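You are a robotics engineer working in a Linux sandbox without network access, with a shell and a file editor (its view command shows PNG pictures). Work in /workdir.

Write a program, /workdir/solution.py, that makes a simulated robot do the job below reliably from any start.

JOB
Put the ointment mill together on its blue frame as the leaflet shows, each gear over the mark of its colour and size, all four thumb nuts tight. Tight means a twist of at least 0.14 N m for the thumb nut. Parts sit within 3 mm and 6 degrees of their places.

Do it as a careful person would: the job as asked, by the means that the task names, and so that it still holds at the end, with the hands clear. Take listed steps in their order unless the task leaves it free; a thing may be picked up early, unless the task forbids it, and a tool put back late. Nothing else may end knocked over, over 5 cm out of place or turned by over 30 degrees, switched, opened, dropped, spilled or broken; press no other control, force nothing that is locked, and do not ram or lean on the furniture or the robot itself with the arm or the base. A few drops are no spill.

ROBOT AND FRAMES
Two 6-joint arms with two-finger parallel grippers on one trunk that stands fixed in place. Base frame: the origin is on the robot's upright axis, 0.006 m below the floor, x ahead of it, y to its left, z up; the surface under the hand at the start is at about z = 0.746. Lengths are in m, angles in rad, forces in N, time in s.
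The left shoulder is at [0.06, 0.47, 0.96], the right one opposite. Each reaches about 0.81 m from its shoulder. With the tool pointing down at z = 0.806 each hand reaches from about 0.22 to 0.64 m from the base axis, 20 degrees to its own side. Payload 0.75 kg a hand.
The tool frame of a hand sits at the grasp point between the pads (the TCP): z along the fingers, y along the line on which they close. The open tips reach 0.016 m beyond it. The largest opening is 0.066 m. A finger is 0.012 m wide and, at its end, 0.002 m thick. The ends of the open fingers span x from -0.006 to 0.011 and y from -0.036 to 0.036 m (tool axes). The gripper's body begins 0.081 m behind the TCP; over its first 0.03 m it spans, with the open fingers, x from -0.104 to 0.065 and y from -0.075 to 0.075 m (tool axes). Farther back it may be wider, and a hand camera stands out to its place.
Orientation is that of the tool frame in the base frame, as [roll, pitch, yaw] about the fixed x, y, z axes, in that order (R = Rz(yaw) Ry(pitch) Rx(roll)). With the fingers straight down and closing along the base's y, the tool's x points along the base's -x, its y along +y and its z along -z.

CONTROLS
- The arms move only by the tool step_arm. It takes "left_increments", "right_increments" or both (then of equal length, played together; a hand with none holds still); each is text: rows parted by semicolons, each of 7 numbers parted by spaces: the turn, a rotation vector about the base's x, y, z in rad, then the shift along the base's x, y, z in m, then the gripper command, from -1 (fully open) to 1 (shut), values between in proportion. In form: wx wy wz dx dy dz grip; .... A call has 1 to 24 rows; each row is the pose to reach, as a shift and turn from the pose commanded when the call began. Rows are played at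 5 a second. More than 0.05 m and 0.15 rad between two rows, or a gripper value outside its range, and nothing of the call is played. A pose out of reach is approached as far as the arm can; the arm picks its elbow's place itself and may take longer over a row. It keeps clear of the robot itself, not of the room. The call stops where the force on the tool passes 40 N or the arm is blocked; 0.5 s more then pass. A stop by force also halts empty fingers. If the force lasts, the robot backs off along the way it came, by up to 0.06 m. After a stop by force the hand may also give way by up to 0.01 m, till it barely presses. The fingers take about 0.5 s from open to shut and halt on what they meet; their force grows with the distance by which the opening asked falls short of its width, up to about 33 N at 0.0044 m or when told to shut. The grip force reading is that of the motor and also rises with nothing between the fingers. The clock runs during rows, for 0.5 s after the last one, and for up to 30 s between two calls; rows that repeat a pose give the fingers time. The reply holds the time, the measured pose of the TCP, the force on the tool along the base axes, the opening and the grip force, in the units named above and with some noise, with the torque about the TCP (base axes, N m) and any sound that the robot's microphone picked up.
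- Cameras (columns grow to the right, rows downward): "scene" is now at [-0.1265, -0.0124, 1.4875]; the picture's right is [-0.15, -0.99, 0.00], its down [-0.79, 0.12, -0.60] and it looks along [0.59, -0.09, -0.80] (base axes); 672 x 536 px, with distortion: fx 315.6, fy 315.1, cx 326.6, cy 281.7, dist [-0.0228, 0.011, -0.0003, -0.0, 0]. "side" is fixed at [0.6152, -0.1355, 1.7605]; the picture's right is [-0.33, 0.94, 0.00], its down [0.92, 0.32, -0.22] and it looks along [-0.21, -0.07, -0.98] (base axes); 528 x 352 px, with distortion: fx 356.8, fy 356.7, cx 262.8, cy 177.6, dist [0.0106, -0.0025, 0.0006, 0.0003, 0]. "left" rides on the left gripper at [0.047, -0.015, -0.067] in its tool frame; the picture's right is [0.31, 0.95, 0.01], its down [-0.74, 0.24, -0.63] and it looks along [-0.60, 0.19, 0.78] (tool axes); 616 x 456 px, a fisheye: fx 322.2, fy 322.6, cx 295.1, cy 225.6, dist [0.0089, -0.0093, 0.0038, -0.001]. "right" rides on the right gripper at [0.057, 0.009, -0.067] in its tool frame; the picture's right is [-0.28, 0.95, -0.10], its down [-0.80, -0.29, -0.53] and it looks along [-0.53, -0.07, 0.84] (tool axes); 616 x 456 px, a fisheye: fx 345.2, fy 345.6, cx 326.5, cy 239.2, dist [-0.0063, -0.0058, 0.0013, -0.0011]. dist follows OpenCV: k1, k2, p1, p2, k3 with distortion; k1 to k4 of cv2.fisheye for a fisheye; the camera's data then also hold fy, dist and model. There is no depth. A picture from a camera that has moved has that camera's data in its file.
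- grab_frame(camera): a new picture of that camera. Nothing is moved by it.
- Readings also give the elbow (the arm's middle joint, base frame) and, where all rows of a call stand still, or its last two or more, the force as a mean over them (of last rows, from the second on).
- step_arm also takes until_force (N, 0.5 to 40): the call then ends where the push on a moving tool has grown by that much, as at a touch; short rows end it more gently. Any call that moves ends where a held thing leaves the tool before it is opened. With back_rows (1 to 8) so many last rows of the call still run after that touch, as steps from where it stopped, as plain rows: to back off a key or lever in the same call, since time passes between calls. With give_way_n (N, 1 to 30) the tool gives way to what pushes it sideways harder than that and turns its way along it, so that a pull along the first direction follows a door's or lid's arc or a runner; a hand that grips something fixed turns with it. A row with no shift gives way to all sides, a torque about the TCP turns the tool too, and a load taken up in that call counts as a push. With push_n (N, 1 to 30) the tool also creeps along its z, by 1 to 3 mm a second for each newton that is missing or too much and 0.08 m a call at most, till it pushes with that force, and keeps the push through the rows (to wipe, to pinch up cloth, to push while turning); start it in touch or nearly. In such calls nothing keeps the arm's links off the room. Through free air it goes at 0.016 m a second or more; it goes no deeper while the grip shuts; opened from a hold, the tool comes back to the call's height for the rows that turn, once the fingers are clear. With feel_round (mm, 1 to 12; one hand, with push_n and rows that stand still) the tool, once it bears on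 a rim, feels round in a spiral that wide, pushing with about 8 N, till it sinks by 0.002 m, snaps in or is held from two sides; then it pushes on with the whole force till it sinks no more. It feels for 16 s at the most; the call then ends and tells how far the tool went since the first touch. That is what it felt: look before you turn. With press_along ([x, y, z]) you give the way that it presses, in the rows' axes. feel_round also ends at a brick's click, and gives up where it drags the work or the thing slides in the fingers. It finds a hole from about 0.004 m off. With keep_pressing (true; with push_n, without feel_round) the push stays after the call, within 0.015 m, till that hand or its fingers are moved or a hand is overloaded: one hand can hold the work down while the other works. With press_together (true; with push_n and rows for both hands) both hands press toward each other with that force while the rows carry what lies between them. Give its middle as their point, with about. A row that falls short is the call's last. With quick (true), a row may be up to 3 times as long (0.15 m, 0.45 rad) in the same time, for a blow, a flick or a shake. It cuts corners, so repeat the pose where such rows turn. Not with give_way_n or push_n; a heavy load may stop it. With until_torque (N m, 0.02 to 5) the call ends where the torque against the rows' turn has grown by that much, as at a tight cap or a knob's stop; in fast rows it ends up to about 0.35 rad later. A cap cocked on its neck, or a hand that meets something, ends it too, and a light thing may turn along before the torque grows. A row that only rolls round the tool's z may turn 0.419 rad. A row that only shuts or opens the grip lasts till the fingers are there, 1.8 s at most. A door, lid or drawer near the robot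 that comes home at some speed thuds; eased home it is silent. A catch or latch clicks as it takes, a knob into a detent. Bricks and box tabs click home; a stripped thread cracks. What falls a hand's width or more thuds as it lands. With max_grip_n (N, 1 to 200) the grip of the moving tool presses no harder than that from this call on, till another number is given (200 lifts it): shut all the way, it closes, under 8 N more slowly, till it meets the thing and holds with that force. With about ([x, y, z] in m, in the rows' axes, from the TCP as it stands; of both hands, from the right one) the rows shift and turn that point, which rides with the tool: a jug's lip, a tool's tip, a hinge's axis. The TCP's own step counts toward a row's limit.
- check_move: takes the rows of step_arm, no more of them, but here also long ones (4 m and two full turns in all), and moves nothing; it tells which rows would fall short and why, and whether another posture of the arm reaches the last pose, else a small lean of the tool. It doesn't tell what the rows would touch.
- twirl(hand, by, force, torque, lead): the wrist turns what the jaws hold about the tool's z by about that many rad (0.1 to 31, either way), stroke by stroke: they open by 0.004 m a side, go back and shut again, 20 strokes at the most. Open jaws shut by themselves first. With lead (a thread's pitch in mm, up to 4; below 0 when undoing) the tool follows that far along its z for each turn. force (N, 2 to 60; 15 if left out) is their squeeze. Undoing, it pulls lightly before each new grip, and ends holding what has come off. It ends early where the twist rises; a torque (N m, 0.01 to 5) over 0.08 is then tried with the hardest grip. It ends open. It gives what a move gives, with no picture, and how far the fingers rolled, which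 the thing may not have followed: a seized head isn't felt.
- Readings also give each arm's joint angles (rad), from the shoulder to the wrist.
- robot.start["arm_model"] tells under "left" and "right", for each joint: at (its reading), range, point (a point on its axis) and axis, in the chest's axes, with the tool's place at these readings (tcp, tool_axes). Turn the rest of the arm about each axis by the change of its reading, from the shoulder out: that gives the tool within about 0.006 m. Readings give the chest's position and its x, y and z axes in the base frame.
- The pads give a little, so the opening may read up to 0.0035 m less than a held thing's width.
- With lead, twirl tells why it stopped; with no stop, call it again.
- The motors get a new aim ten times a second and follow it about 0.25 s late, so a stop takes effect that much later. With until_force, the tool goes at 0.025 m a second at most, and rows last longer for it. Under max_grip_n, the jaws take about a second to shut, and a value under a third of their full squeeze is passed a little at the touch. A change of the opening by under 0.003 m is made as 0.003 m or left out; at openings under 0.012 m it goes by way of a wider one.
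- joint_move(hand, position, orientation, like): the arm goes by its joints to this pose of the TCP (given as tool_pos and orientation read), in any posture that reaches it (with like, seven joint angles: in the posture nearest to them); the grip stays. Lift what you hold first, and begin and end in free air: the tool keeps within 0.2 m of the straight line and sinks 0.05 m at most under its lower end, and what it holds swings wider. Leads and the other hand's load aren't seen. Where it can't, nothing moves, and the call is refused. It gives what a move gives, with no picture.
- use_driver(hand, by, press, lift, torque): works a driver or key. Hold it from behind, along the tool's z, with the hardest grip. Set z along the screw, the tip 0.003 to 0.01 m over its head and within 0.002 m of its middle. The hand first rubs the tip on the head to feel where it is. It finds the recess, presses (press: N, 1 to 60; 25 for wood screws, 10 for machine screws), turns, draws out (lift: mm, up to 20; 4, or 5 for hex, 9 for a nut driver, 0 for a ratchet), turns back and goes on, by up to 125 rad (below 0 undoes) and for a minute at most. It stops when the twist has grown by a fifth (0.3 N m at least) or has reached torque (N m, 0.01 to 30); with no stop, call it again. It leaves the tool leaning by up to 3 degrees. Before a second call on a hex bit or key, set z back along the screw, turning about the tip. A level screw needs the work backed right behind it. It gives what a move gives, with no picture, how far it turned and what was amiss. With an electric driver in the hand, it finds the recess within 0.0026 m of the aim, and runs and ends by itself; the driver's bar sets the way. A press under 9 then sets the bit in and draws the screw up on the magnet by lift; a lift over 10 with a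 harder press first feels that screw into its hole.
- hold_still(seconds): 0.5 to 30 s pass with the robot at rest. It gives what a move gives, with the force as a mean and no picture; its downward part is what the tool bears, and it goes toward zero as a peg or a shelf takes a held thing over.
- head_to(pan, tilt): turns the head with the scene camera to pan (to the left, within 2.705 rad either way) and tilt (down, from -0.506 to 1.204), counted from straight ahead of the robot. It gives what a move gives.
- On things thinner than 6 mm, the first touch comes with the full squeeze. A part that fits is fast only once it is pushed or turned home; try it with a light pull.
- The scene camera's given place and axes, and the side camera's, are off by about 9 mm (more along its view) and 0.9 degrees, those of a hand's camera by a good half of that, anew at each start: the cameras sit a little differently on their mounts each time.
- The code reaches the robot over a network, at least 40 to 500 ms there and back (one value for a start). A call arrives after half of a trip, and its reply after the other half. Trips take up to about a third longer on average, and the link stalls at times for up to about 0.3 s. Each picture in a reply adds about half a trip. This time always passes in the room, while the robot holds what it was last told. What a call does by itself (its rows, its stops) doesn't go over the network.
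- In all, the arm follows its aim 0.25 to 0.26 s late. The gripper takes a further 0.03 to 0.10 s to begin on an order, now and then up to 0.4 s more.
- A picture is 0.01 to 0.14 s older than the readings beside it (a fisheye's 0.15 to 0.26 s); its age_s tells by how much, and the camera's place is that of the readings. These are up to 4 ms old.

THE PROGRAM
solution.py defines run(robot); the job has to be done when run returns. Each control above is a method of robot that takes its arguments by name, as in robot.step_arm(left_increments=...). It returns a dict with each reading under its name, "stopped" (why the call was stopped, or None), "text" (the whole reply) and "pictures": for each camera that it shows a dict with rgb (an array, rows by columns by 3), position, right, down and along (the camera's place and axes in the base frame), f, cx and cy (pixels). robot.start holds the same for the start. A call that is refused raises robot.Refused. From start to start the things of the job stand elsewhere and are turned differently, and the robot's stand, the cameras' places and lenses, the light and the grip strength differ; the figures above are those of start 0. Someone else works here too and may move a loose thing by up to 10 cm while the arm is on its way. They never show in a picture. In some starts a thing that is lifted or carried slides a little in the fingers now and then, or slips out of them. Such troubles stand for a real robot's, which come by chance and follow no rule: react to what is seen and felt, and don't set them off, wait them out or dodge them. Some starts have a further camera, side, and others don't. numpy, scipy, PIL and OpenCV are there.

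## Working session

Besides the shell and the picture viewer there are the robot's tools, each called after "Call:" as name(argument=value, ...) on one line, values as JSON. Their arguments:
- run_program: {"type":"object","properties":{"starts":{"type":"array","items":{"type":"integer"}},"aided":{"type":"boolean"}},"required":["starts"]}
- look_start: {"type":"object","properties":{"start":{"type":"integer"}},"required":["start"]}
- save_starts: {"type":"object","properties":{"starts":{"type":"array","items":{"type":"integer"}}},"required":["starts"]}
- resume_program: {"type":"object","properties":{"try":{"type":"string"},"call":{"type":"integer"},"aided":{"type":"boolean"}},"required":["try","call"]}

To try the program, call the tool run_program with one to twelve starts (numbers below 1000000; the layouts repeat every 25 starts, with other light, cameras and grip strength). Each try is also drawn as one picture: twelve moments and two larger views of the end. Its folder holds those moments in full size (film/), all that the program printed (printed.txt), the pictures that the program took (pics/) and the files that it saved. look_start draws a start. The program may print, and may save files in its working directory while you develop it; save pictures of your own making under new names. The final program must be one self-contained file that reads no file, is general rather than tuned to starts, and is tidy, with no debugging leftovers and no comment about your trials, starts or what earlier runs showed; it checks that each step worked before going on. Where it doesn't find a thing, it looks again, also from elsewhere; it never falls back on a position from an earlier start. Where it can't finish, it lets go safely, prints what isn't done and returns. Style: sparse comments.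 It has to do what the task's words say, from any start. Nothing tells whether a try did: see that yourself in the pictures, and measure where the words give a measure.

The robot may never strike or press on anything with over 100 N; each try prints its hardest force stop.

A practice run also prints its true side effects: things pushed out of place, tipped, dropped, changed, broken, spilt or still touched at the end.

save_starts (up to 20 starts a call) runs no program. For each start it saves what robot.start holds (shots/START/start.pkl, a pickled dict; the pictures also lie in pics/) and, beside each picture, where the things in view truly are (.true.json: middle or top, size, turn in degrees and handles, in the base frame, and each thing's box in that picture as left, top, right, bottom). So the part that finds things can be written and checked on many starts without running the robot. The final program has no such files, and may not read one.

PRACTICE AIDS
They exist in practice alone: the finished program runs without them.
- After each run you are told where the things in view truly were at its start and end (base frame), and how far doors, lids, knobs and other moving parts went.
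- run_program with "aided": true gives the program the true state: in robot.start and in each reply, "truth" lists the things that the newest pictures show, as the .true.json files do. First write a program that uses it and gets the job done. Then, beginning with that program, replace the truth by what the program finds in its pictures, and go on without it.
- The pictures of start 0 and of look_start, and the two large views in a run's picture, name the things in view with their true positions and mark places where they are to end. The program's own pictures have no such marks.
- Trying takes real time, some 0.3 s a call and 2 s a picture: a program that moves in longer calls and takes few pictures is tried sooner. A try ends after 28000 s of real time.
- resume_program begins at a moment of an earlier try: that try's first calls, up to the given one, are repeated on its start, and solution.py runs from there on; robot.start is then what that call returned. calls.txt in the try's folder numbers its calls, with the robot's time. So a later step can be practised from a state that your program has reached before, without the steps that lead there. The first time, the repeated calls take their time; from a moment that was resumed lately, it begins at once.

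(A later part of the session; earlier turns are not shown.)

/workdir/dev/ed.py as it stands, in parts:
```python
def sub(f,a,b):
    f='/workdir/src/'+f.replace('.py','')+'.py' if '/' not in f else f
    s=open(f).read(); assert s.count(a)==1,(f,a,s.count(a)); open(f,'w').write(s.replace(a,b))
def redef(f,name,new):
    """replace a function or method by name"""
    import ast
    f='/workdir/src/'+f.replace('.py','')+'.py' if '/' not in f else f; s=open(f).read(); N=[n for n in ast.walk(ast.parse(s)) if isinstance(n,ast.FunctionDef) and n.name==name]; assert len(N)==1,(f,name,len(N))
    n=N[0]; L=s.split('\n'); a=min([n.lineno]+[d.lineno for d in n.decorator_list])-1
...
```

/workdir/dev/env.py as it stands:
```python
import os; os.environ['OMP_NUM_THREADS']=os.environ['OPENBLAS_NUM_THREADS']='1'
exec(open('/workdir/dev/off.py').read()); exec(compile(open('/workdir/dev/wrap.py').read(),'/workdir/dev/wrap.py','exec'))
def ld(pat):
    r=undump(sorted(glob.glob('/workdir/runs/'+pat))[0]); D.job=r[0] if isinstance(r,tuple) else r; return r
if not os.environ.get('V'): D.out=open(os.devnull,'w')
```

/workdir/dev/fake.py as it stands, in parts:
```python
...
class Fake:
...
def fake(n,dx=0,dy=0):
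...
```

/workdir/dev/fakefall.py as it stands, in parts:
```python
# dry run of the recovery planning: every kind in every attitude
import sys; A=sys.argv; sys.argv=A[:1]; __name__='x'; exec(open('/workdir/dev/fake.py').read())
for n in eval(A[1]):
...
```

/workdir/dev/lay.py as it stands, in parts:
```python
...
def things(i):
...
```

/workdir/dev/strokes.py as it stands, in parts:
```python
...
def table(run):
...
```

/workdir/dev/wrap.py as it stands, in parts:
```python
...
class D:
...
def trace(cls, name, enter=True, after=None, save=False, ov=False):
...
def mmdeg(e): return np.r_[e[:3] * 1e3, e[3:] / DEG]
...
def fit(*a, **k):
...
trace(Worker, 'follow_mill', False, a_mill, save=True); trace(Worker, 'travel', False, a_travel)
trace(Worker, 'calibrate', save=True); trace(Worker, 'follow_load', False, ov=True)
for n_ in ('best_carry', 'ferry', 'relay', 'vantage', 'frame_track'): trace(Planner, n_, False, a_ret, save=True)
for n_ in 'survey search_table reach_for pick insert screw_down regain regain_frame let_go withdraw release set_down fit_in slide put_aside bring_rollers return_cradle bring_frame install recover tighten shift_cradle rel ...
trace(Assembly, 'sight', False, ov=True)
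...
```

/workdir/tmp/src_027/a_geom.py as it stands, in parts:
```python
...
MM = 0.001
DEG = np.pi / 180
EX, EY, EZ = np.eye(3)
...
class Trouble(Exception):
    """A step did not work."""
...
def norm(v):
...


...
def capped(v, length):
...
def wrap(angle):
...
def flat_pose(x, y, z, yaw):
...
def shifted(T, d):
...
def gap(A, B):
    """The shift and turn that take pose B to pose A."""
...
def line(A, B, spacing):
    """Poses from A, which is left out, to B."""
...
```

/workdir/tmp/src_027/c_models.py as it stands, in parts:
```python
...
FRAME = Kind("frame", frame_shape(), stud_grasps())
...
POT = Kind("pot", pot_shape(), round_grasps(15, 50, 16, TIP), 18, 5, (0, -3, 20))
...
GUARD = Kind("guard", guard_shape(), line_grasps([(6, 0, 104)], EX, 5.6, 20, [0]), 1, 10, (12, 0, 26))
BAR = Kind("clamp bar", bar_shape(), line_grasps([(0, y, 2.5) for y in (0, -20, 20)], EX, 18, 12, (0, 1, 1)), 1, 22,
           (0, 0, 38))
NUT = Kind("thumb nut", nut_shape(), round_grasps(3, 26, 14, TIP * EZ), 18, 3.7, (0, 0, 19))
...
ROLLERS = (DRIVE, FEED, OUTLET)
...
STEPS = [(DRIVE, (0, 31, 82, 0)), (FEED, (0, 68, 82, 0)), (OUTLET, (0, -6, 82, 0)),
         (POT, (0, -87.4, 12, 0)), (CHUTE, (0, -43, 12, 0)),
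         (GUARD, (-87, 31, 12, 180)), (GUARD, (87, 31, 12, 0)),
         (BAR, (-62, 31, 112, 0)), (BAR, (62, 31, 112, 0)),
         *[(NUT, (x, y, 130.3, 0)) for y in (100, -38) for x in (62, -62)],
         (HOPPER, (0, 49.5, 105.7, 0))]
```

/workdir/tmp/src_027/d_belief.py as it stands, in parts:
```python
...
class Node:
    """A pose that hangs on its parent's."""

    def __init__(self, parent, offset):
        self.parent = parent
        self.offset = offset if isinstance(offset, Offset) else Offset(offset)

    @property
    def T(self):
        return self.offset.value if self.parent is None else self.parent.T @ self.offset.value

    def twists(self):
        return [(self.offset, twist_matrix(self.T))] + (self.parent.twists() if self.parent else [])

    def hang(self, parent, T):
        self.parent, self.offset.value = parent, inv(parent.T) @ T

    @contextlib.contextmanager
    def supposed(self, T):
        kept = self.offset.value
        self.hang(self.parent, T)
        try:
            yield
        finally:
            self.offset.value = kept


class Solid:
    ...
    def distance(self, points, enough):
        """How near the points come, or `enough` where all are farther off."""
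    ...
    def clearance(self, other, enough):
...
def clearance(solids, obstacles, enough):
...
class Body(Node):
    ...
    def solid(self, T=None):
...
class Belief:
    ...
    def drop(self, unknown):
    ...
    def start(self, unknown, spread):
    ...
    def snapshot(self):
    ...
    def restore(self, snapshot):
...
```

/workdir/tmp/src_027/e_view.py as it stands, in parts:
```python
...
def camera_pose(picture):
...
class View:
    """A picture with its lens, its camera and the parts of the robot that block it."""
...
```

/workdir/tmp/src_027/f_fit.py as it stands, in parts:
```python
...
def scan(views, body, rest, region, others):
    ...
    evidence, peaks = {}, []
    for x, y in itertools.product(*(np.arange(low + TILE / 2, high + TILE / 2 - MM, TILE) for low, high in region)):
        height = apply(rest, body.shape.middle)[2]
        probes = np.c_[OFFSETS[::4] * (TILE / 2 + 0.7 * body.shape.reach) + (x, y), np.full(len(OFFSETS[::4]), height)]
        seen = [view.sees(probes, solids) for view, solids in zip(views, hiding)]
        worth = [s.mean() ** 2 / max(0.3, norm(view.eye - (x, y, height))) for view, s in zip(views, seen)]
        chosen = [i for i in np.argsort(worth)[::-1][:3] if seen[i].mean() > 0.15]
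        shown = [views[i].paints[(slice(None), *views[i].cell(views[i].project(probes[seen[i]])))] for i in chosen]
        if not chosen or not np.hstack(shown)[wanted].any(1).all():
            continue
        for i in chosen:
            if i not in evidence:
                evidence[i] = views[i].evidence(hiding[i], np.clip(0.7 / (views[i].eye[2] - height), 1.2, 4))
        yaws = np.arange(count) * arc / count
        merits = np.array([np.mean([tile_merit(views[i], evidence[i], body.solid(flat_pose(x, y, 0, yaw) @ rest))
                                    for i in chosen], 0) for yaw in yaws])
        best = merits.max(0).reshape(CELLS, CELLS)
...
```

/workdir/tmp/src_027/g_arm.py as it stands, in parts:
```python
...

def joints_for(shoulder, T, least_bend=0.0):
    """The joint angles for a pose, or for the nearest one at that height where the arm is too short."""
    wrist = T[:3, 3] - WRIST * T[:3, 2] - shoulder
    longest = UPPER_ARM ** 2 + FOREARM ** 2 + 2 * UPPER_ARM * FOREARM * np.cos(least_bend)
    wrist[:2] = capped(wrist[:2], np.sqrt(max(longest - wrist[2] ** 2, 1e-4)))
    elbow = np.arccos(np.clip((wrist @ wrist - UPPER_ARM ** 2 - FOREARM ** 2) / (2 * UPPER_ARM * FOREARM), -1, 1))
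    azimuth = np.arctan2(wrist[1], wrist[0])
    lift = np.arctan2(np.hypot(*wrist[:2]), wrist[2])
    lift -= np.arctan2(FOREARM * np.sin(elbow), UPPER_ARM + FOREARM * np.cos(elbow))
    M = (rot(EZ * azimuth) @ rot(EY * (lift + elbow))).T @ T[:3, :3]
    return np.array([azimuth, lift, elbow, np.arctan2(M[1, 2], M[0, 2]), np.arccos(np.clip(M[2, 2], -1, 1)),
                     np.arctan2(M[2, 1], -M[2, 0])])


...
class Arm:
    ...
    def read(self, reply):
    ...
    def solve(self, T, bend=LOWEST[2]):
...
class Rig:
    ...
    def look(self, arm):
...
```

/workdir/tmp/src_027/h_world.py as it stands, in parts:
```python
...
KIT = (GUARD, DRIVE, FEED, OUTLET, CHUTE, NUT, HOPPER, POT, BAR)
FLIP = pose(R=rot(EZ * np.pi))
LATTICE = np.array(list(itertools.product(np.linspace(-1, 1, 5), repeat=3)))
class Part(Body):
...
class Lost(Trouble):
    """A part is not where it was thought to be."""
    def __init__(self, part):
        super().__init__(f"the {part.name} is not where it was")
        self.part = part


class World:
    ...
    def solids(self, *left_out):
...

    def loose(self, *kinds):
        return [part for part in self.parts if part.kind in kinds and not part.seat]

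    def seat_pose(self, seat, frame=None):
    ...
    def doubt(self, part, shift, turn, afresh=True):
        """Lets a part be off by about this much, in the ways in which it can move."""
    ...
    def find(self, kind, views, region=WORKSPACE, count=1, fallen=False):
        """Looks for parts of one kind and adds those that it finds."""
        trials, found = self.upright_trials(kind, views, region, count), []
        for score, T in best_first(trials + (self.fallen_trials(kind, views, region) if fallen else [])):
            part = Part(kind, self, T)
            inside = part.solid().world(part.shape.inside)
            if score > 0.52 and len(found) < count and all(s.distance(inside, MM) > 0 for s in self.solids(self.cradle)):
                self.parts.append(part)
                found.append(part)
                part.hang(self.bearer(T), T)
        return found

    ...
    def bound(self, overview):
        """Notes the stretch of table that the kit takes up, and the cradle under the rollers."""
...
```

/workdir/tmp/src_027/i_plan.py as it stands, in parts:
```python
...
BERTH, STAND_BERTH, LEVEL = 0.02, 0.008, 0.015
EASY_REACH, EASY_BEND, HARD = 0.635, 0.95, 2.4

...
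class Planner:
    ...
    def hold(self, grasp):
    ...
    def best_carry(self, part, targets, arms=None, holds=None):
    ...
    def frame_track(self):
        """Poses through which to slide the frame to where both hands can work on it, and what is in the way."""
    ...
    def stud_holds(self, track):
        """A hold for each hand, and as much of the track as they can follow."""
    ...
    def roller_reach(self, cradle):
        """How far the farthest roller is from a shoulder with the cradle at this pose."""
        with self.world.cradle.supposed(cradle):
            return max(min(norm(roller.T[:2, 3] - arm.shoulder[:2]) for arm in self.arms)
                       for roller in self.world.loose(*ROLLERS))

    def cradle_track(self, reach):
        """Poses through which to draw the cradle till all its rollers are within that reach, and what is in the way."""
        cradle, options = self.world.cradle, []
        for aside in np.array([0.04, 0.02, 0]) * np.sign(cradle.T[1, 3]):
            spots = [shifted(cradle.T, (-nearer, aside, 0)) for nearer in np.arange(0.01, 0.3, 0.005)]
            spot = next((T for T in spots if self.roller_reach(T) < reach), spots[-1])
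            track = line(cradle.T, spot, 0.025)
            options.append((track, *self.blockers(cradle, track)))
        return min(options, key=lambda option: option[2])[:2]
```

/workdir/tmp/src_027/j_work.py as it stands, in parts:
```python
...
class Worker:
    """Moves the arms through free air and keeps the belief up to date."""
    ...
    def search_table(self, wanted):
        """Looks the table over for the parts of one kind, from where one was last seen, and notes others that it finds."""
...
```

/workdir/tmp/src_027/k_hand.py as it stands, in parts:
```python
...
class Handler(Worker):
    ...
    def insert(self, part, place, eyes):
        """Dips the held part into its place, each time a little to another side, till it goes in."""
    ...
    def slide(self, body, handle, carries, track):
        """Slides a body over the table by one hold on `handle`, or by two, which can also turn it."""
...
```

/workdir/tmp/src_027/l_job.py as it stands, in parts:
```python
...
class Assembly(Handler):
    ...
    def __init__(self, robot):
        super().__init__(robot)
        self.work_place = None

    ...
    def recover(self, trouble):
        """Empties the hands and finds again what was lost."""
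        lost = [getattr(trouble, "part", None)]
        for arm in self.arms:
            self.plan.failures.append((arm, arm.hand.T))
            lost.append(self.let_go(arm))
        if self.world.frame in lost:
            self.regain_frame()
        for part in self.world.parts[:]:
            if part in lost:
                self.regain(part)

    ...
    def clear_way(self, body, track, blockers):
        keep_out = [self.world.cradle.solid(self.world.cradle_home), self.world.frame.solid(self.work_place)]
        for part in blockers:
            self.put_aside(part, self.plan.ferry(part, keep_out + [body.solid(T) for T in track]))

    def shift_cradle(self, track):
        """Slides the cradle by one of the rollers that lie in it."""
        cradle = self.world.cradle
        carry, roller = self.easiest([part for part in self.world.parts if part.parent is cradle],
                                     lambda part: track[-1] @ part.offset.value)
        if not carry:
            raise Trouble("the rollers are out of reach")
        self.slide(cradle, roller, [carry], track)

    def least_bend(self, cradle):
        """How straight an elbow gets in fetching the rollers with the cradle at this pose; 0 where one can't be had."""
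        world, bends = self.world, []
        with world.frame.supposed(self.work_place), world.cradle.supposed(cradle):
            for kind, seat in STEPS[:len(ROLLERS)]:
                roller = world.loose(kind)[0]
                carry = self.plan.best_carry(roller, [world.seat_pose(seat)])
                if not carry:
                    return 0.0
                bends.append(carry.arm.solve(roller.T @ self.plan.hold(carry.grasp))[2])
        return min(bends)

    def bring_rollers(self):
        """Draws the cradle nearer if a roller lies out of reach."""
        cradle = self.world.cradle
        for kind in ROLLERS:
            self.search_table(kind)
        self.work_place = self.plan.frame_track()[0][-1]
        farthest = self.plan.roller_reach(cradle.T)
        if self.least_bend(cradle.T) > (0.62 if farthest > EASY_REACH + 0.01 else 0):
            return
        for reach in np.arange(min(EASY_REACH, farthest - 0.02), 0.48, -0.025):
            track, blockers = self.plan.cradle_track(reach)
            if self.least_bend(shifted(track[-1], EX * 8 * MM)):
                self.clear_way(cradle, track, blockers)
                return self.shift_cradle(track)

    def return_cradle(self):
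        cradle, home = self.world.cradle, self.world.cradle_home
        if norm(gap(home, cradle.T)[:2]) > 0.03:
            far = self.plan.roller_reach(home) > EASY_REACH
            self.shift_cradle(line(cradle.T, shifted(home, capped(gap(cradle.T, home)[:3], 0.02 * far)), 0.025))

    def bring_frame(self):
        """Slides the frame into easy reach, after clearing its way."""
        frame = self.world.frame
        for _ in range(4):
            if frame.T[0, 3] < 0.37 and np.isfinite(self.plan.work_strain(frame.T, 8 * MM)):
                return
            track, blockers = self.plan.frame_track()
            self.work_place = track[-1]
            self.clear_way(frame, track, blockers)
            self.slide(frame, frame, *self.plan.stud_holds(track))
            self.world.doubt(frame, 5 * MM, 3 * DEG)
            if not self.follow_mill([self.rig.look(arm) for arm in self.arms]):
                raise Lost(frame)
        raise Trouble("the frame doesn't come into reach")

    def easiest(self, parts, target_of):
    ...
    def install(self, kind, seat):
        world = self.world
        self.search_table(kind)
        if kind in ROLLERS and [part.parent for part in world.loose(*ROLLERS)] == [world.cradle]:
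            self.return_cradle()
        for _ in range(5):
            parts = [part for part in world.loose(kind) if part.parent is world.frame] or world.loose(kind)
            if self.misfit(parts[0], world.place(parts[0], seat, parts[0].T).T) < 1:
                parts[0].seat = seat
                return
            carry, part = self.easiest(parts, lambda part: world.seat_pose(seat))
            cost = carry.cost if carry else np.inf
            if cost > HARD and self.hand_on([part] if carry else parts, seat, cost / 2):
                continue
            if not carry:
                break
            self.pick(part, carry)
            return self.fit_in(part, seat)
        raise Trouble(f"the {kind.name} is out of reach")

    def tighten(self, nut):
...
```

```bash
cd /workdir && cat dev/fake.py dev/ed.py dev/mk.sh dev/s1.py; grep -n "class Trouble" -A4 src/*.py; sed -n 1,200p src/d_belief.py | grep -n "def \|class "
```

```text
# offline dry run of the planning with true poses and an ideal robot (no pictures)
exec(open('/workdir/dev/env.py').read())
KN={'mill frame':FRAME,'drive roller':DRIVE,'feed roller':FEED,'outlet roller':OUTLET,'clamp bar':BAR,'gear guard':GUARD,'hopper':HOPPER,'outlet chute':CHUTE,'catch pot':POT,'thumb nut':NUT}
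class Fake:
    class Refused(Exception): pass
    def joint_move(s,hand,position,orientation,like): s.cmd[hand]=pose(position,Rotation.from_euler('xyz',orientation).as_matrix()); return s.r
    def __init__(s,n): s.cmd={}; s.rng=np.random.default_rng(n); s.start=pickle.load(open(f'/workdir/shots/{n}/start.pkl','rb')); s.r=dict(s.start,stopped=None,text='',left_wrist_force=[0,0,0],right_wrist_force=[0,0,0])
    def step_arm(s,**k):
        D.n+=1
        for h in HANDS:
            if h+'_increments' in k:
                R=np.array([r.split() for r in k[h+'_increments'].split(';')],float); r=R[-1]; D.t+=.2*len(R)+.7
                d=np.diff(np.vstack([np.zeros(7),R]),axis=0); assert norm(d[:,3:6]).max()<.05 and len(R)<=24 and abs(r[6])<=1
                sh=np.array([.06,.47*(1 if h=='left' else -1),.96]); T=pose(s.r[h+'_tool_pos'],Rotation.from_euler('xyz',s.r[h+'_orientation']).as_matrix()); q=joints_for(sh,T); C=s.cmd.get(h,T)
                for row,dd in zip(R,d):
                    if abs(dd[:6]).max()<1e-7: continue
                    s.cmd[h]=nudged(C,np.roll(row[:6],3)); u=joints_for(sh,nudged(s.cmd[h],s.rng.normal(size=6)*np.repeat([.55e-3,2.5e-3],3)),.1)-q-np.array([.7,-20,-10,0,0,.7])*1e-3
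                    b=np.array([1.8,14,3,1.5,1,1.5])*1e-3; q=q+np.where(abs(u)>b+np.array([1,2,5,2.5,4,3])*1e-3,u-np.sign(u)*b,0)
                T=links(sh,q)[-1]; s.r[h+'_tool_pos']=T[:3,3]; s.r[h+'_orientation']=Rotation.from_matrix(T[:3,:3]).as_euler('xyz')
                s.r[h+'_opening']=.033*(1-r[6]) if r[6]<1 else s.r[h+'_opening']-.01*(getattr(s,'g',0)<1); s.g=r[6]
        return s.r
    def hold_still(s,**k): return s.r
    head_to=hold_still
def fake(n,dx=0,dy=0):
    robot=Fake(n); D.job=job=Assembly(robot); w=job.world; T=things(n); f=[o for o in T if o['name']=='mill frame'][0]; D.n=D.t=0
    w.scale.value=np.array([sum(f['size'])/.576*.994]); w.table.offset.value=pose((.45,0,f['foot_top_z'][0]))
    for o in T:
        if o['name'] in KN:
            k=KN[o['name']]; P=shifted(truthT(o,w.size),(dx,dy,0))
            if k not in ROLLERS: P[2,3]=w.height
            if k is FRAME: w.frame=Part(k,w,P)
            else: w.parts.append(Part(k,w,P))
    pic=robot.start['pictures']; w.bound(View(pic['scene'],Node(None,shifted(camera_pose(pic['scene']),(dx,dy,0)))))
    for a in job.arms: a.view=View(pic[a.name],Node(a.hand,a.mount))
    job.rig.look=lambda a:a.view; job.sight=lambda *a:None; job.follow_mill=job.follow_load=lambda *a:True; Arm.holding=True; w.track=lambda *a:1
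    def sink(arm,target,floor,e=0): arm.settle(arm.load,shifted(target,EZ*max(floor,0)),MM); return max(floor,0)
    job.screw_down=lambda *a:None
    job.sink=sink
    for a in job.arms: job.park(a)
    return job
if __name__=='__main__':
    for n in eval(sys.argv[1]):
        if len(sys.argv)<3: D.out=open('/workdir/tmp/fake%d.txt'%n,'w')
        t=time.time(); job=fake(n); bad=[]
        try:
            print(n,[len(job.plan.tour(a,job.world.frame.T[:3,3]+EZ*.04,6)) for a in job.arms],end=' '); tr,bl=job.plan.frame_track(); print(told(tr[-1]),[b.name for b in bl],end=' ')
            job.bring_rollers(); job.bring_frame(); print(told(job.world.frame.T),gap(job.world.cradle.T,job.world.cradle_home)[:2]*1e3,end=" ")
            for k,seat in STEPS:
                try: job.complete(k,seat)
                except Trouble as e:
                    bad.append(str(e)); p=job.world.occupant(seat) or job.world.loose(k)[0]; p.hang(job.world.frame,job.world.seat_pose(seat)); p.seat=seat
                    for a in job.arms: a.load=None
            job.inspect(); job.withdraw()
        except Trouble as e: bad.append(str(e))
        print(bad,'sim',round(D.t),'cpu',round(time.time()-t),flush=True)
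def sub(f,a,b):
    f='/workdir/src/'+f.replace('.py','')+'.py' if '/' not in f else f
    s=open(f).read(); assert s.count(a)==1,(f,a,s.count(a)); open(f,'w').write(s.replace(a,b))
def redef(f,name,new):
    """replace a function or method by name"""
    import ast
    f='/workdir/src/'+f.replace('.py','')+'.py' if '/' not in f else f; s=open(f).read(); N=[n for n in ast.walk(ast.parse(s)) if isinstance(n,ast.FunctionDef) and n.name==name]; assert len(N)==1,(f,name,len(N))
    n=N[0]; L=s.split('\n'); a=min([n.lineno]+[d.lineno for d in n.decorator_list])-1
    L[a:n.end_lineno+(not new)]=new.strip('\n').split('\n') if new else []; open(f,'w').write('\n'.join(L))
#!/bin/sh
cd /workdir; cat src/*.py dev/wrap.py dev/$1.py > solution.py; python3 -m pyflakes solution.py 2>/dev/null | head; python3 -m py_compile solution.py
def scenario(robot):
    _run(robot)
src/a_geom.py:19:class Trouble(Exception):
src/a_geom.py-20-    """A step did not work."""
src/a_geom.py-21-
src/a_geom.py-22-
src/a_geom.py-23-# ---------------------------------------------------------------- poses
3:class Numbers:
6:    def __init__(self, value):
9:    def nudge(self, step):
13:class Offset(Numbers):
16:    def nudge(self, step):
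20:def twist_matrix(T):
26:class Node:
29:    def __init__(self, parent, offset):
34:    def T(self):
37:    def twists(self):
40:    def hang(self, parent, T):
44:    def supposed(self, T):
53:class Solid:
56:    def __init__(self, shape, T, scale=1.0):
60:    def local(self, points):
63:    def world(self, points):
67:    def bottom(self):
70:    def hides(self, eye, points, grow):
77:    def distance(self, points, enough):
83:    def clearance(self, other, enough):
89:def clearance(solids, obstacles, enough):
93:class Body(Node):
96:    def __init__(self, name, shape, parent, offset, scale=None):
100:    def solid(self, T=None):
104:class Belief:
107:    def __init__(self):
110:    def slot(self, unknown):
113:    def drop(self, unknown):
117:    def fix(self, unknown):
123:    def loosen(self, unknown, spread):
131:    def start(self, unknown, spread):
135:    def pass_on(self, old, keep, spread):
144:    def matrix(self, terms):
151:    def root(self):
155:    def nudge(self, step):
159:    def snapshot(self):
162:    def restore(self, snapshot):
```

```bash
cd /workdir && cat > tmp/e1.py <<'EOF'
import sys; sys.path.insert(0,'/workdir/dev')
from ed import *
sub('a_geom','''    """A step did not work."""
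''','''    """A step did not work; `part` is one whose place is in doubt after that."""

    def __init__(self, text, part=None):
        super().__init__(text)
        self.part = part
''')
sub('h_world','''        super().__init__(f"the {part.name} is not where it was")
        self.part = part
''','''        super().__init__(f"the {part.name} is not where it was", part)
''')
sub('l_job','lost = [getattr(trouble, "part", None)]','lost = [trouble.part]')
sub('f_fit','if not chosen or not np.hstack(shown)[wanted].any(1).all():','if not chosen or np.hstack(shown)[wanted].any(1).mean() < 0.6:')
sub('h_world','''FLIP = pose''','''# Plain shapes have to agree better with the pictures, since much else is a little like them.
PROOF = {BAR: 0.66, NUT: 0.64, POT: 0.6, GUARD: 0.56}
FLIP = pose''')
sub('h_world','''            if score > 0.52 and len(found) < count and all(s.distance(inside, MM) > 0 for s in self.solids(self.cradle)):
''','''            if (score > PROOF.get(kind, 0.52) and len(found) < count
                    and all(solid.distance(inside, MM) > 0 for solid in self.solids(self.cradle))):
''')
sub('h_world','''    def loose(self, *kinds):''','''    @property
    def cradled(self):
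        return [part for part in self.parts if part.parent is self.cradle]

    def loose(self, *kinds):''')
redef('j_work','follow_mill','''
    def follow(self, base, bodies, views, doubts):
        """Fits a base, by bodies that move with it, to new views."""
        before = self.belief.snapshot()
        for shift, turn in doubts:
            self.world.doubt(base, shift, turn, afresh=False)
            if fit(self.belief, [(view, body) for view in views for body in bodies], self.world.bodies)[0] > 0.5:
                return True
            self.belief.restore(before)
        return False

    def follow_mill(self, views):
        return self.follow(self.world.frame, self.world.mill, views, [(0.5 * MM, 0.2 * DEG), (6 * MM, 3 * DEG)])
''')
redef('l_job','shift_cradle','''
    def shift_cradle(self, track):
        """Slides the cradle by one of the rollers that lie in it."""
        cradle, rollers = self.world.cradle, self.world.cradled
        carry, roller = self.easiest(rollers, lambda part: track[-1] @ part.offset.value)
        if not carry:
            raise Trouble("the rollers are out of reach")
        self.slide(cradle, roller, [carry], track)
        if not self.follow(cradle, rollers, [self.rig.look(carry.arm)], [(4 * MM, 3 * DEG)]):
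            raise Lost(roller)
        self.belief.drop(cradle.offset)
''')
redef('l_job','least_bend','''
    def least_bend(self, cradle):
        """How straight an elbow gets in fetching the rollers with the cradle at this pose; 0 where one can't be had."""
        world, bends = self.world, [FAIR_BEND]
        with world.frame.supposed(self.frame_way[-1]), world.cradle.supposed(cradle):
            for roller in world.cradled:
                carry = self.plan.best_carry(roller, [world.seat_pose(dict(STEPS)[roller.kind])])
                bends.append(carry.arm.solve(roller.T @ self.plan.hold(carry.grasp))[2] if carry else 0.0)
        return min(bends)

    def draw_cradle(self, reach):
        """Draws the cradle in till its rollers are within that reach, or farther where that eases the elbow."""
        keep_out = [self.world.frame.solid(T) for T in self.frame_way]
        options = [self.plan.cradle_track(within, keep_out) for within in np.arange(max(reach, 0.5), 0.48, -0.025)]
        track, blockers = max(options, key=lambda option: round(self.least_bend(shifted(option[0][-1], EX * 8 * MM)), 1))
        self.clear_way(self.world.cradle, track, blockers)
        self.shift_cradle(track)
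''')
redef('l_job','bring_rollers','''
    def bring_rollers(self):
        """Draws the cradle nearer where a roller would be too heavy for the outstretched arm."""
        cradle, self.frame_way = self.world.cradle, self.plan.frame_track()[0]
        for kind in ROLLERS:
            self.search_table(kind)
        for _ in range(2):
            farthest = self.plan.roller_reach(cradle.T)
            if farthest > EASY_REACH + 0.015 or self.least_bend(cradle.T) < 0.8 * FAIR_BEND:
                self.draw_cradle(min(EASY_REACH, farthest - 0.02))
''')
redef('l_job','return_cradle','''
    def return_cradle(self):
        cradle, home = self.world.cradle, self.world.cradle_home
        for _ in range(2):
            way = gap(home, cradle.T)[:3] * (1, 1, 0)
            if norm(way) > 0.035:
                short = 0.025 * (self.plan.roller_reach(home) > EASY_REACH)
                self.shift_cradle(line(cradle.T, shifted(cradle.T, way - capped(way, short)), 0.025))
''')
sub('l_job','self.work_place = None','self.frame_way = []')
sub('l_job','self.world.frame.solid(self.work_place)]','self.world.frame.solid(self.frame_way[-1])]')
sub('l_job','''            track, blockers = self.plan.frame_track()
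            self.work_place = track[-1]
            self.clear_way(frame, track, blockers)
            self.slide(frame, frame, *self.plan.stud_holds(track))
''','''            self.frame_way, blockers = self.plan.frame_track()
            self.clear_way(frame, self.frame_way, blockers)
            self.slide(frame, frame, *self.plan.stud_holds(self.frame_way))
''')
sub('l_job','''        raise Trouble(f"the {kind.name} is out of reach")
''','''        if kind in ROLLERS and world.cradled:
            self.draw_cradle(self.plan.roller_reach(world.cradle.T) - 0.04)
        raise Trouble(f"the {kind.name} is out of reach", part)
''')
sub('i_plan','EASY_REACH, EASY_BEND, HARD = 0.635, 0.95, 2.4','EASY_REACH, EASY_BEND, FAIR_BEND, HARD = 0.615, 0.95, 0.5, 2.4')
sub('i_plan','''            return max(min(norm(roller.T[:2, 3] - arm.shoulder[:2]) for arm in self.arms)
                       for roller in self.world.loose(*ROLLERS))
''','''            return max(min(norm(roller.T[:2, 3] - arm.shoulder[:2]) for arm in self.arms)
                       for roller in self.world.cradled)
''')
redef('i_plan','cradle_track','''
    def cradle_track(self, reach, keep_out):
        """Poses through which to draw the cradle till all its rollers are within that reach, and what is in the way."""
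        cradle, options = self.world.cradle, []
        for aside in np.array([0.02, 0.04, 0, 0.06]) * np.sign(cradle.T[1, 3]):
            spots = [shifted(cradle.T, (-nearer, aside, 0)) for nearer in np.arange(0.01, 0.3, 0.005)]
            spot = next((T for T in spots if self.roller_reach(T) < reach), spots[-1])
            track = line(cradle.T, spot, 0.025)
            blockers, effort = self.blockers(cradle, track)
            options.append((effort - 200 * clearance([cradle.solid(spot)], keep_out, 0.025), track, blockers))
        return min(options, key=lambda option: option[0])[1:]
''')
EOF
python3 tmp/e1.py; sed -n 53,92p src/d_belief.py; sed -n 104,170p src/d_belief.py; grep -n "def capped" -A4 src/a_geom.py
python3 - <<'EOF'
import re
s=open('/workdir/dev/fake.py').read()
s=s.replace("job.follow_mill=job.follow_load=lambda","job.follow=job.follow_mill=job.follow_load=lambda")
s=s.replace('''def fake(n,dx=0,dy=0):
    robot=Fake(n);''','''def fake(n,dx=0,dy=0):
    real=None
    if n>=200:
        real=ld('0*_start%d/st/00[56]?_frame_track.pkl'%n if glob.glob('/workdir/runs/0*_start%d/st/00[56]?_frame_track.pkl'%n) else '0*_start%d/st/*_frame_track.pkl'%n)[0].world; n=0
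    robot=Fake(n);''')
s=s.replace('''    pic=robot.start['pictures']; w.bound(View(pic['scene'],Node(None,shifted(camera_pose(pic['scene']),(dx,dy,0)))))
''','''    pic=robot.start['pictures']
    if real:
        w.scale.value=real.scale.value; w.table.offset.value=real.table.T; w.frame=Part(FRAME,w,real.frame.T); w.parts=[Part(p.kind,w,p.T if p.T[0,3]<.71 or p.kind is not BAR else flat_pose(.602,-.177,w.height,-86*DEG)) for p in real.parts]; w.bound(real.overview)
    else: w.bound(View(pic['scene'],Node(None,shifted(camera_pose(pic['scene']),(dx,dy,0)))))
''')
s=s.replace('''gap(job.world.cradle.T,job.world.cradle_home)[:2]*1e3,end=" ")''','''gap(job.world.cradle.T,job.world.cradle_home)[:2]*1e3,'gap %.0f'%(1e3*job.world.cradle.solid().clearance(job.world.frame.solid(),.09)),end=" ")''')
open('/workdir/dev/fake.py','w').write(s)
s=open('/workdir/dev/wrap.py').read()
s=s.replace("shift_cradle relocate","shift_cradle draw_cradle")
s=s.replace("trace(Worker, 'calibrate', save=True);","""def a_follow(s, base, bodies, views, *a):
    T = base.T; D.shares = []; r = yield; yield base.name, r, D.shares, mmdeg(gap(base.T, T))
_fo = Worker.follow; trace(Worker, 'follow', False, a_follow); _fo2 = Worker.follow; Worker.follow = lambda s, b, *a: (_fo if b is s.world.frame else _fo2)(s, b, *a)
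trace(Worker, 'calibrate', save=True);""")
open('/workdir/dev/wrap.py','w').write(s)
EOF
(python3 dev/fake.py "[203,204,205,206,207,208,209,210]" > tmp/fa.txt 2>&1 &); python3 dev/fake.py "[0,1,2,3,4,5]" 2>&1 | cut -c1-200; cat tmp/fa.txt | cut -c1-200
```

```text
class Solid:
    """A shape at a fixed pose."""

    def __init__(self, shape, T, scale=1.0):
        self.shape, self.T, self.scale = shape, T, scale
        self.middle = self.world(shape.middle)

    def local(self, points):
        return (points - self.T[:3, 3]) @ self.T[:3, :3] / self.scale

    def world(self, points):
        return apply(self.T, np.asarray(points) * self.scale)

    @property
    def bottom(self):
        return self.world(self.shape.corners)[:, 2].min()

    def hides(self, eye, points, grow):
        eye, points = self.local(eye), self.local(points)
        near = norm(np.cross(unit(points - eye), self.shape.middle - eye)) < self.shape.reach + grow
        if near.any():
            near[near] = np.isfinite(self.shape.crossings(eye, points[near], grow)).any(1)
        return near

    def distance(self, points, enough):
        """How near the points come, or `enough` where all are farther off."""
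        points = self.local(points)
        near = (abs(points - self.shape.middle) < self.shape.half + enough).all(1)
        return min(enough, self.shape.distance(points[near]).min()) if near.any() else enough

    def clearance(self, other, enough):
        if norm(self.middle - other.middle) > self.shape.reach + other.shape.reach + enough:
            return enough
        return min(a.distance(b.world(b.shape.wire), enough) for a, b in ((self, other), (other, self)))


def clearance(solids, obstacles, enough):
    return min([enough] + [a.clearance(b, enough) for a in solids for b in obstacles])


class Belief:
    """The joint covariance of all unknowns."""

    def __init__(self):
        self.owners, self.cov = [], np.zeros((0, 0))

    def slot(self, unknown):
        return np.array([i for i, owner in enumerate(self.owners) if owner is unknown], int)

    def drop(self, unknown):
        keep = [i for i, owner in enumerate(self.owners) if owner is not unknown]
        self.owners, self.cov = [self.owners[i] for i in keep], self.cov[np.ix_(keep, keep)]

    def fix(self, unknown):
        """Takes an unknown's value as certain."""
        slot = self.slot(unknown)
        self.cov = self.cov - self.cov[:, slot] @ np.linalg.pinv(self.cov[np.ix_(slot, slot)], 1e-9) @ self.cov[slot]
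        self.drop(unknown)

    def loosen(self, unknown, spread):
        """Adds independent errors, given as standard deviations or as the columns of a matrix."""
        spread = np.diag(spread) if np.ndim(spread) == 1 else spread
        if unknown not in self.owners:
            self.owners = self.owners + [unknown] * len(spread)
        self.cov = np.pad(self.cov, (0, len(self.owners) - len(self.cov)))
        self.cov[np.ix_(self.slot(unknown), self.slot(unknown))] += spread @ spread.T

    def start(self, unknown, spread):
        self.drop(unknown)
        self.loosen(unknown, spread)

    def pass_on(self, old, keep, spread):
        """A new offset that keeps a share of the old one, which stays as it is from now on."""
        new = Offset(nudged(np.eye(4), keep * gap(old.value, np.eye(4))))
        factor = np.array([keep if owner is old else 1.0 for owner in self.owners])
        self.owners = [new if owner is old else owner for owner in self.owners]
        self.cov = self.cov * np.outer(factor, factor)
        self.loosen(new, np.sqrt(1 - keep ** 2) * spread)
        return new

    def matrix(self, terms):
        result = np.zeros((len(terms[0][1]), len(self.owners)))
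        for unknown, block in terms:
            if unknown in self.owners:
                result[:, self.slot(unknown)] += block
        return result

    def root(self):
        values, vectors = np.linalg.eigh(self.cov)
        return vectors * np.sqrt(np.maximum(values, 0))

    def nudge(self, step):
        for unknown in dict.fromkeys(self.owners):
            unknown.nudge(step[self.slot(unknown)])

    def snapshot(self):
        return self.owners, self.cov, {unknown: unknown.value for unknown in self.owners}

    def restore(self, snapshot):
        self.owners, self.cov, values = snapshot
        for unknown, value in values.items():
            unknown.value = value


38:def capped(v, length):
39-    return v * min(1.0, length / max(norm(v), 1e-12))
40-
41-
42-def wrap(angle):
0 [6, 6] [ 305. -120.  746.]@-90 ['pot'] [305.4 -89.7 746. ]@-90 [-62.2  19.8] gap 30 [] sim 925 cpu 54
1 [6, 6] [305. -70. 737.]@-90 ['pot', 'thumb nut'] [306.6 -69.2 737. ]@-89 [-89.6  60.5] gap 87 [] sim 840 cpu 49
2 [6, 6] [305. -30. 733.]@-90 ['chute'] [306.5 -28.9 733. ]@-88 [-100.4   18.8] gap 41 [] sim 928 cpu 53
3 [6, 6] [305. -30. 735.]@-90 ['pot'] [305.8 -29.6 735. ]@-90 [-94.7  59.1] gap 49 [] sim 990 cpu 50
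4 [6, 6] [305. -30. 737.]@-90 ['chute', 'pot'] [306.6 -30.4 737. ]@-90 [-55.9  19.7] gap 82 [] sim 855 cpu 53
5 [6, 6] [305. -30. 749.]@-90 ['pot'] [304.1 -29.2 749. ]@-90 [0. 0.] gap 90 [] sim 773 cpu 46
203 [6, 6] [305.  -30.  737.4]@-90 ['pot'] [306.2 -31.9 737.4]@-91 [-94.5  61. ] gap 45 [] sim 1002 cpu 55
204 [6, 6] [305. -30. 737.]@-90 ['chute', 'pot'] [304.3 -30.  737. ]@-90 [-49.6  19.1] gap 82 [] sim 845 cpu 57
205 [6, 6] [305.  -30.  749.2]@-90 ['pot'] [305.8 -31.2 749.2]@-90 [0. 0.] gap 90 [] sim 782 cpu 48
206 [6, 6] [305.  -90.  740.6]@-90 ['chute', 'pot'] [306.1 -91.3 740.6]@-92 [-101.3   18.5] gap 38 [] sim 908 cpu 52
207 [6, 6] [305.  -90.  749.2]@-90 ['pot'] [305.9 -90.8 749.2]@-90 [-60.2  19.9] gap 57 [] sim 852 cpu 49
```

```bash
cd /workdir; cat tmp/fa.txt | tail -3 | cut -c1-200; cat > tmp/e2.py <<'EOF'
import sys; sys.path.insert(0,'/workdir/dev')
from ed import *
redef('j_work','follow','''
    def follow(self, base, bodies, views):
        """Fits a base, by bodies that move with it, to new views."""
        before = self.belief.snapshot()
        for shift, turn in ((0.5 * MM, 0.2 * DEG), (6 * MM, 3 * DEG)):
            self.world.doubt(base, shift, turn, afresh=False)
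            if fit(self.belief, [(view, body) for view in views for body in bodies], self.world.bodies)[0] > 0.5:
                return True
            self.belief.restore(before)
        return False
''')
redef('j_work','follow_mill','''
    def follow_mill(self, views):
        return self.follow(self.world.frame, self.world.mill, views)
''')
redef('l_job','shift_cradle','''
    def shift_cradle(self, track):
        """Slides the cradle by one of the rollers that lie in it."""
        world = self.world
        carry, handle = self.easiest(world.cradled, lambda part: track[-1] @ part.offset.value)
        if not carry:
            raise Trouble("the rollers are out of reach")
        self.slide(world.cradle, handle, [carry], track)
        world.doubt(world.cradle, 5 * MM, 4 * DEG)
        for roller in world.cradled:
            world.doubt(roller, 1.2 * MM, 0.7 * DEG)
        if not self.follow(world.cradle, world.cradled, [self.rig.look(carry.arm)]):
            raise Lost(handle)
''')
EOF
python3 tmp/e2.py; sed -n '/def install/,/def tighten/p' src/l_job.py; grep -n "" src/l_job.py | sed -n 55,125p >/dev/null; (python3 dev/fake.py "[6,7,8,9,10,11,12,13,14]" > tmp/fa.txt 2>&1 &); python3 dev/fake.py "range(15,25)" 2>&1 | cut -c1-200; cat tmp/fa.txt | cut -c1-200
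```

```text
208 [6, 6] [305.  -30.  744.6]@-90 [] [304.3 -27.6 744.6]@-90 [-15.7  20.5] gap 90 [] sim 766 cpu 52
209 [6, 6] [ 305. -110.  741.]@-90 ['thumb nut', 'thumb nut', 'pot'] [ 306.1 -109.3  741. ]@-90 [-54.9  19.8] gap 50 [] sim 1004 cpu 72
210 [6, 6] [305.  -90.  747.8]@-90 ['thumb nut', 'thumb nut', 'pot'] [305.4 -91.1 747.8]@-90 [-36.  20.] gap 44 [] sim 934 cpu 54
    def install(self, kind, seat):
        world = self.world
        self.search_table(kind)
        if kind in ROLLERS and [part.parent for part in world.loose(*ROLLERS)] == [world.cradle]:
            self.return_cradle()
        for _ in range(5):
            parts = [part for part in world.loose(kind) if part.parent is world.frame] or world.loose(kind)
            if self.misfit(parts[0], world.place(parts[0], seat, parts[0].T).T) < 1:
                parts[0].seat = seat
                return
            carry, part = self.easiest(parts, lambda part: world.seat_pose(seat))
            cost = carry.cost if carry else np.inf
            if cost > HARD and self.hand_on([part] if carry else parts, seat, cost / 2):
                continue
            if not carry:
                break
            self.pick(part, carry)
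            return self.fit_in(part, seat)
        if kind in ROLLERS and world.cradled:
            self.draw_cradle(self.plan.roller_reach(world.cradle.T) - 0.04)
        raise Trouble(f"the {kind.name} is out of reach", part)

    def tighten(self, nut):
15 [6, 6] [305. -90. 740.]@-90 ['chute'] [305.9 -90.  740. ]@-89 [-10.8  61.7] gap 90 [] sim 852 cpu 48
16 [6, 6] [305. -90. 740.]@-90 [] [304.9 -89.5 740. ]@-90 [-109.6   58.8] gap 69 [] sim 860 cpu 49
17 [6, 6] [305. -40. 740.]@-90 ['pot'] [305.2 -39.1 740. ]@-89 [-22.   38.7] gap 79 [] sim 818 cpu 60
18 [6, 6] [305. -90. 738.]@-90 ['chute'] [305.5 -91.2 738. ]@-91 [-9.7 59.2] gap 90 [] sim 802 cpu 52
19 [6, 6] [305. -90. 737.]@-90 ['pot'] [304.8 -89.8 737. ]@-90 [-79.2  19.5] gap 54 [] sim 856 cpu 51
20 [6, 6] [305. -40. 740.]@-90 ['hopper', 'pot'] [304.3 -40.4 740. ]@-90 [-64.9  20.4] gap 46 [] sim 838 cpu 60
21 [6, 6] [305. -30. 740.]@-90 ['chute', 'pot'] [304.5 -29.6 740. ]@-90 [-15.8  19.9] gap 62 [] sim 816 cpu 61
22 [6, 6] [305. -90. 747.]@-90 [] [304.7 -89.6 747. ]@-90 [-41.4  60.4] gap 90 [] sim 783 cpu 53
23 [6, 6] [320.  -0. 732.]@-84 ['pot'] [320.2   0.1 732. ]@-84 [-15.1  39.5] gap 90 [] sim 853 cpu 61
24 [6, 6] [305. -40. 730.]@-90 ['chute', 'pot'] [304.1 -41.2 730. ]@-91 [-90.8  61.1] gap 65 [] sim 868 cpu 57
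6 [6, 6] [305. -80. 740.]@-90 ['chute', 'pot'] [304.6 -81.6 740. ]@-90 [-115.8   20.7] gap 28 [] sim 940 cpu 53
7 [6, 6] [305. -90. 748.]@-90 ['pot'] [304.7 -90.8 748. ]@-90 [-64.5  19.5] gap 55 [] sim 835 cpu 50
8 [6, 6] [320. -30. 744.]@-84 [] [320.7 -30.8 744. ]@-83 [-24.8  18.6] gap 75 [] sim 762 cpu 59
9 [6, 6] [ 305. -100.  740.]@-90 ['pot', 'thumb nut', 'thumb nut'] [305.2 -99.9 740. ]@-90 [-48.7  19.9] gap 47 [] sim 927 cpu 59
10 [6, 6] [305. -90. 748.]@-90 ['pot', 'thumb nut', 'thumb nut'] [306.  -88.5 748. ]@-89 [-34.4  18.9] gap 39 [] sim 922 cpu 58
11 [6, 6] [ 305. -100.  730.]@-90 [] [ 305.2 -100.6  730. ]@-90 [-86.   20.8] gap 90 [] sim 871 cpu 73
12 [6, 6] [305. -90. 749.]@-90 ['pot'] [306. -89. 749.]@-89 [-38.4  60.3] gap 57 [] sim 832 cpu 51
13 [6, 6] [305. -80. 743.]@-90 [] [306.5 -79.1 743. ]@-90 [-55.8  41.4] gap 90 [] sim 772 cpu 50
14 [6, 6] [305. -10. 743.]@-90 ['pot'] [305.  -11.2 743. ]@-91 [0. 0.] gap 53 [] sim 926 cpu 55
```

```bash
cd /workdir && python3 - <<'EOF'
import sys; sys.path.insert(0,'/workdir/dev')
from ed import *
sub('i_plan','for nearer in np.arange(0.01, 0.3, 0.005)]','for nearer in np.arange(abs(aside), 0.3, 0.005)]')
exec(open('/workdir/dev/env.py').read())
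for n in list(range(30))+[50,52,75,77,100,102,127]:
    T=things(n); R=sorted([o for o in T if 'roller' in o['name'] and 'cradle' not in o['name']],key=lambda o:o['centre'][0])
    print(n,''.join(o['name'][0]+('*' if o['yaw']>0 else '') for o in R),[int(o['centre'][0]*1e3) for o in R][-1],end=' | ')
EOF
```

```text
0 fod 610 | 1 fod 674 | 2 fod* 692 | 3 fod 693 | 4 fod 667 | 5 fod 626 | 6 fod 662 | 7 fod 652 | 8 fod 649 | 9 fod 595 | 10 fod 578 | 11 fod 669 | 12 fod 628 | 13 fod 652 | 14 fod 621 | 15 fod 617 | 16 fod 673 | 17 fod 623 | 18 fod 629 | 19 fod 641 | 20 fod 661 | 21 fod 609 | 22 fod 650 | 23 fod 655 | 24 fod 687 | 25 fod 610 | 26 fod 674 | 27 fod* 692 | 28 fod 693 | 29 fod 667 | 50 fod 610 | 52 fod* 692 | 75 fod 610 | 77 fod* 692 | 100 fod 610 | 102 fod* 692 | 127 fod* 692 | 
```

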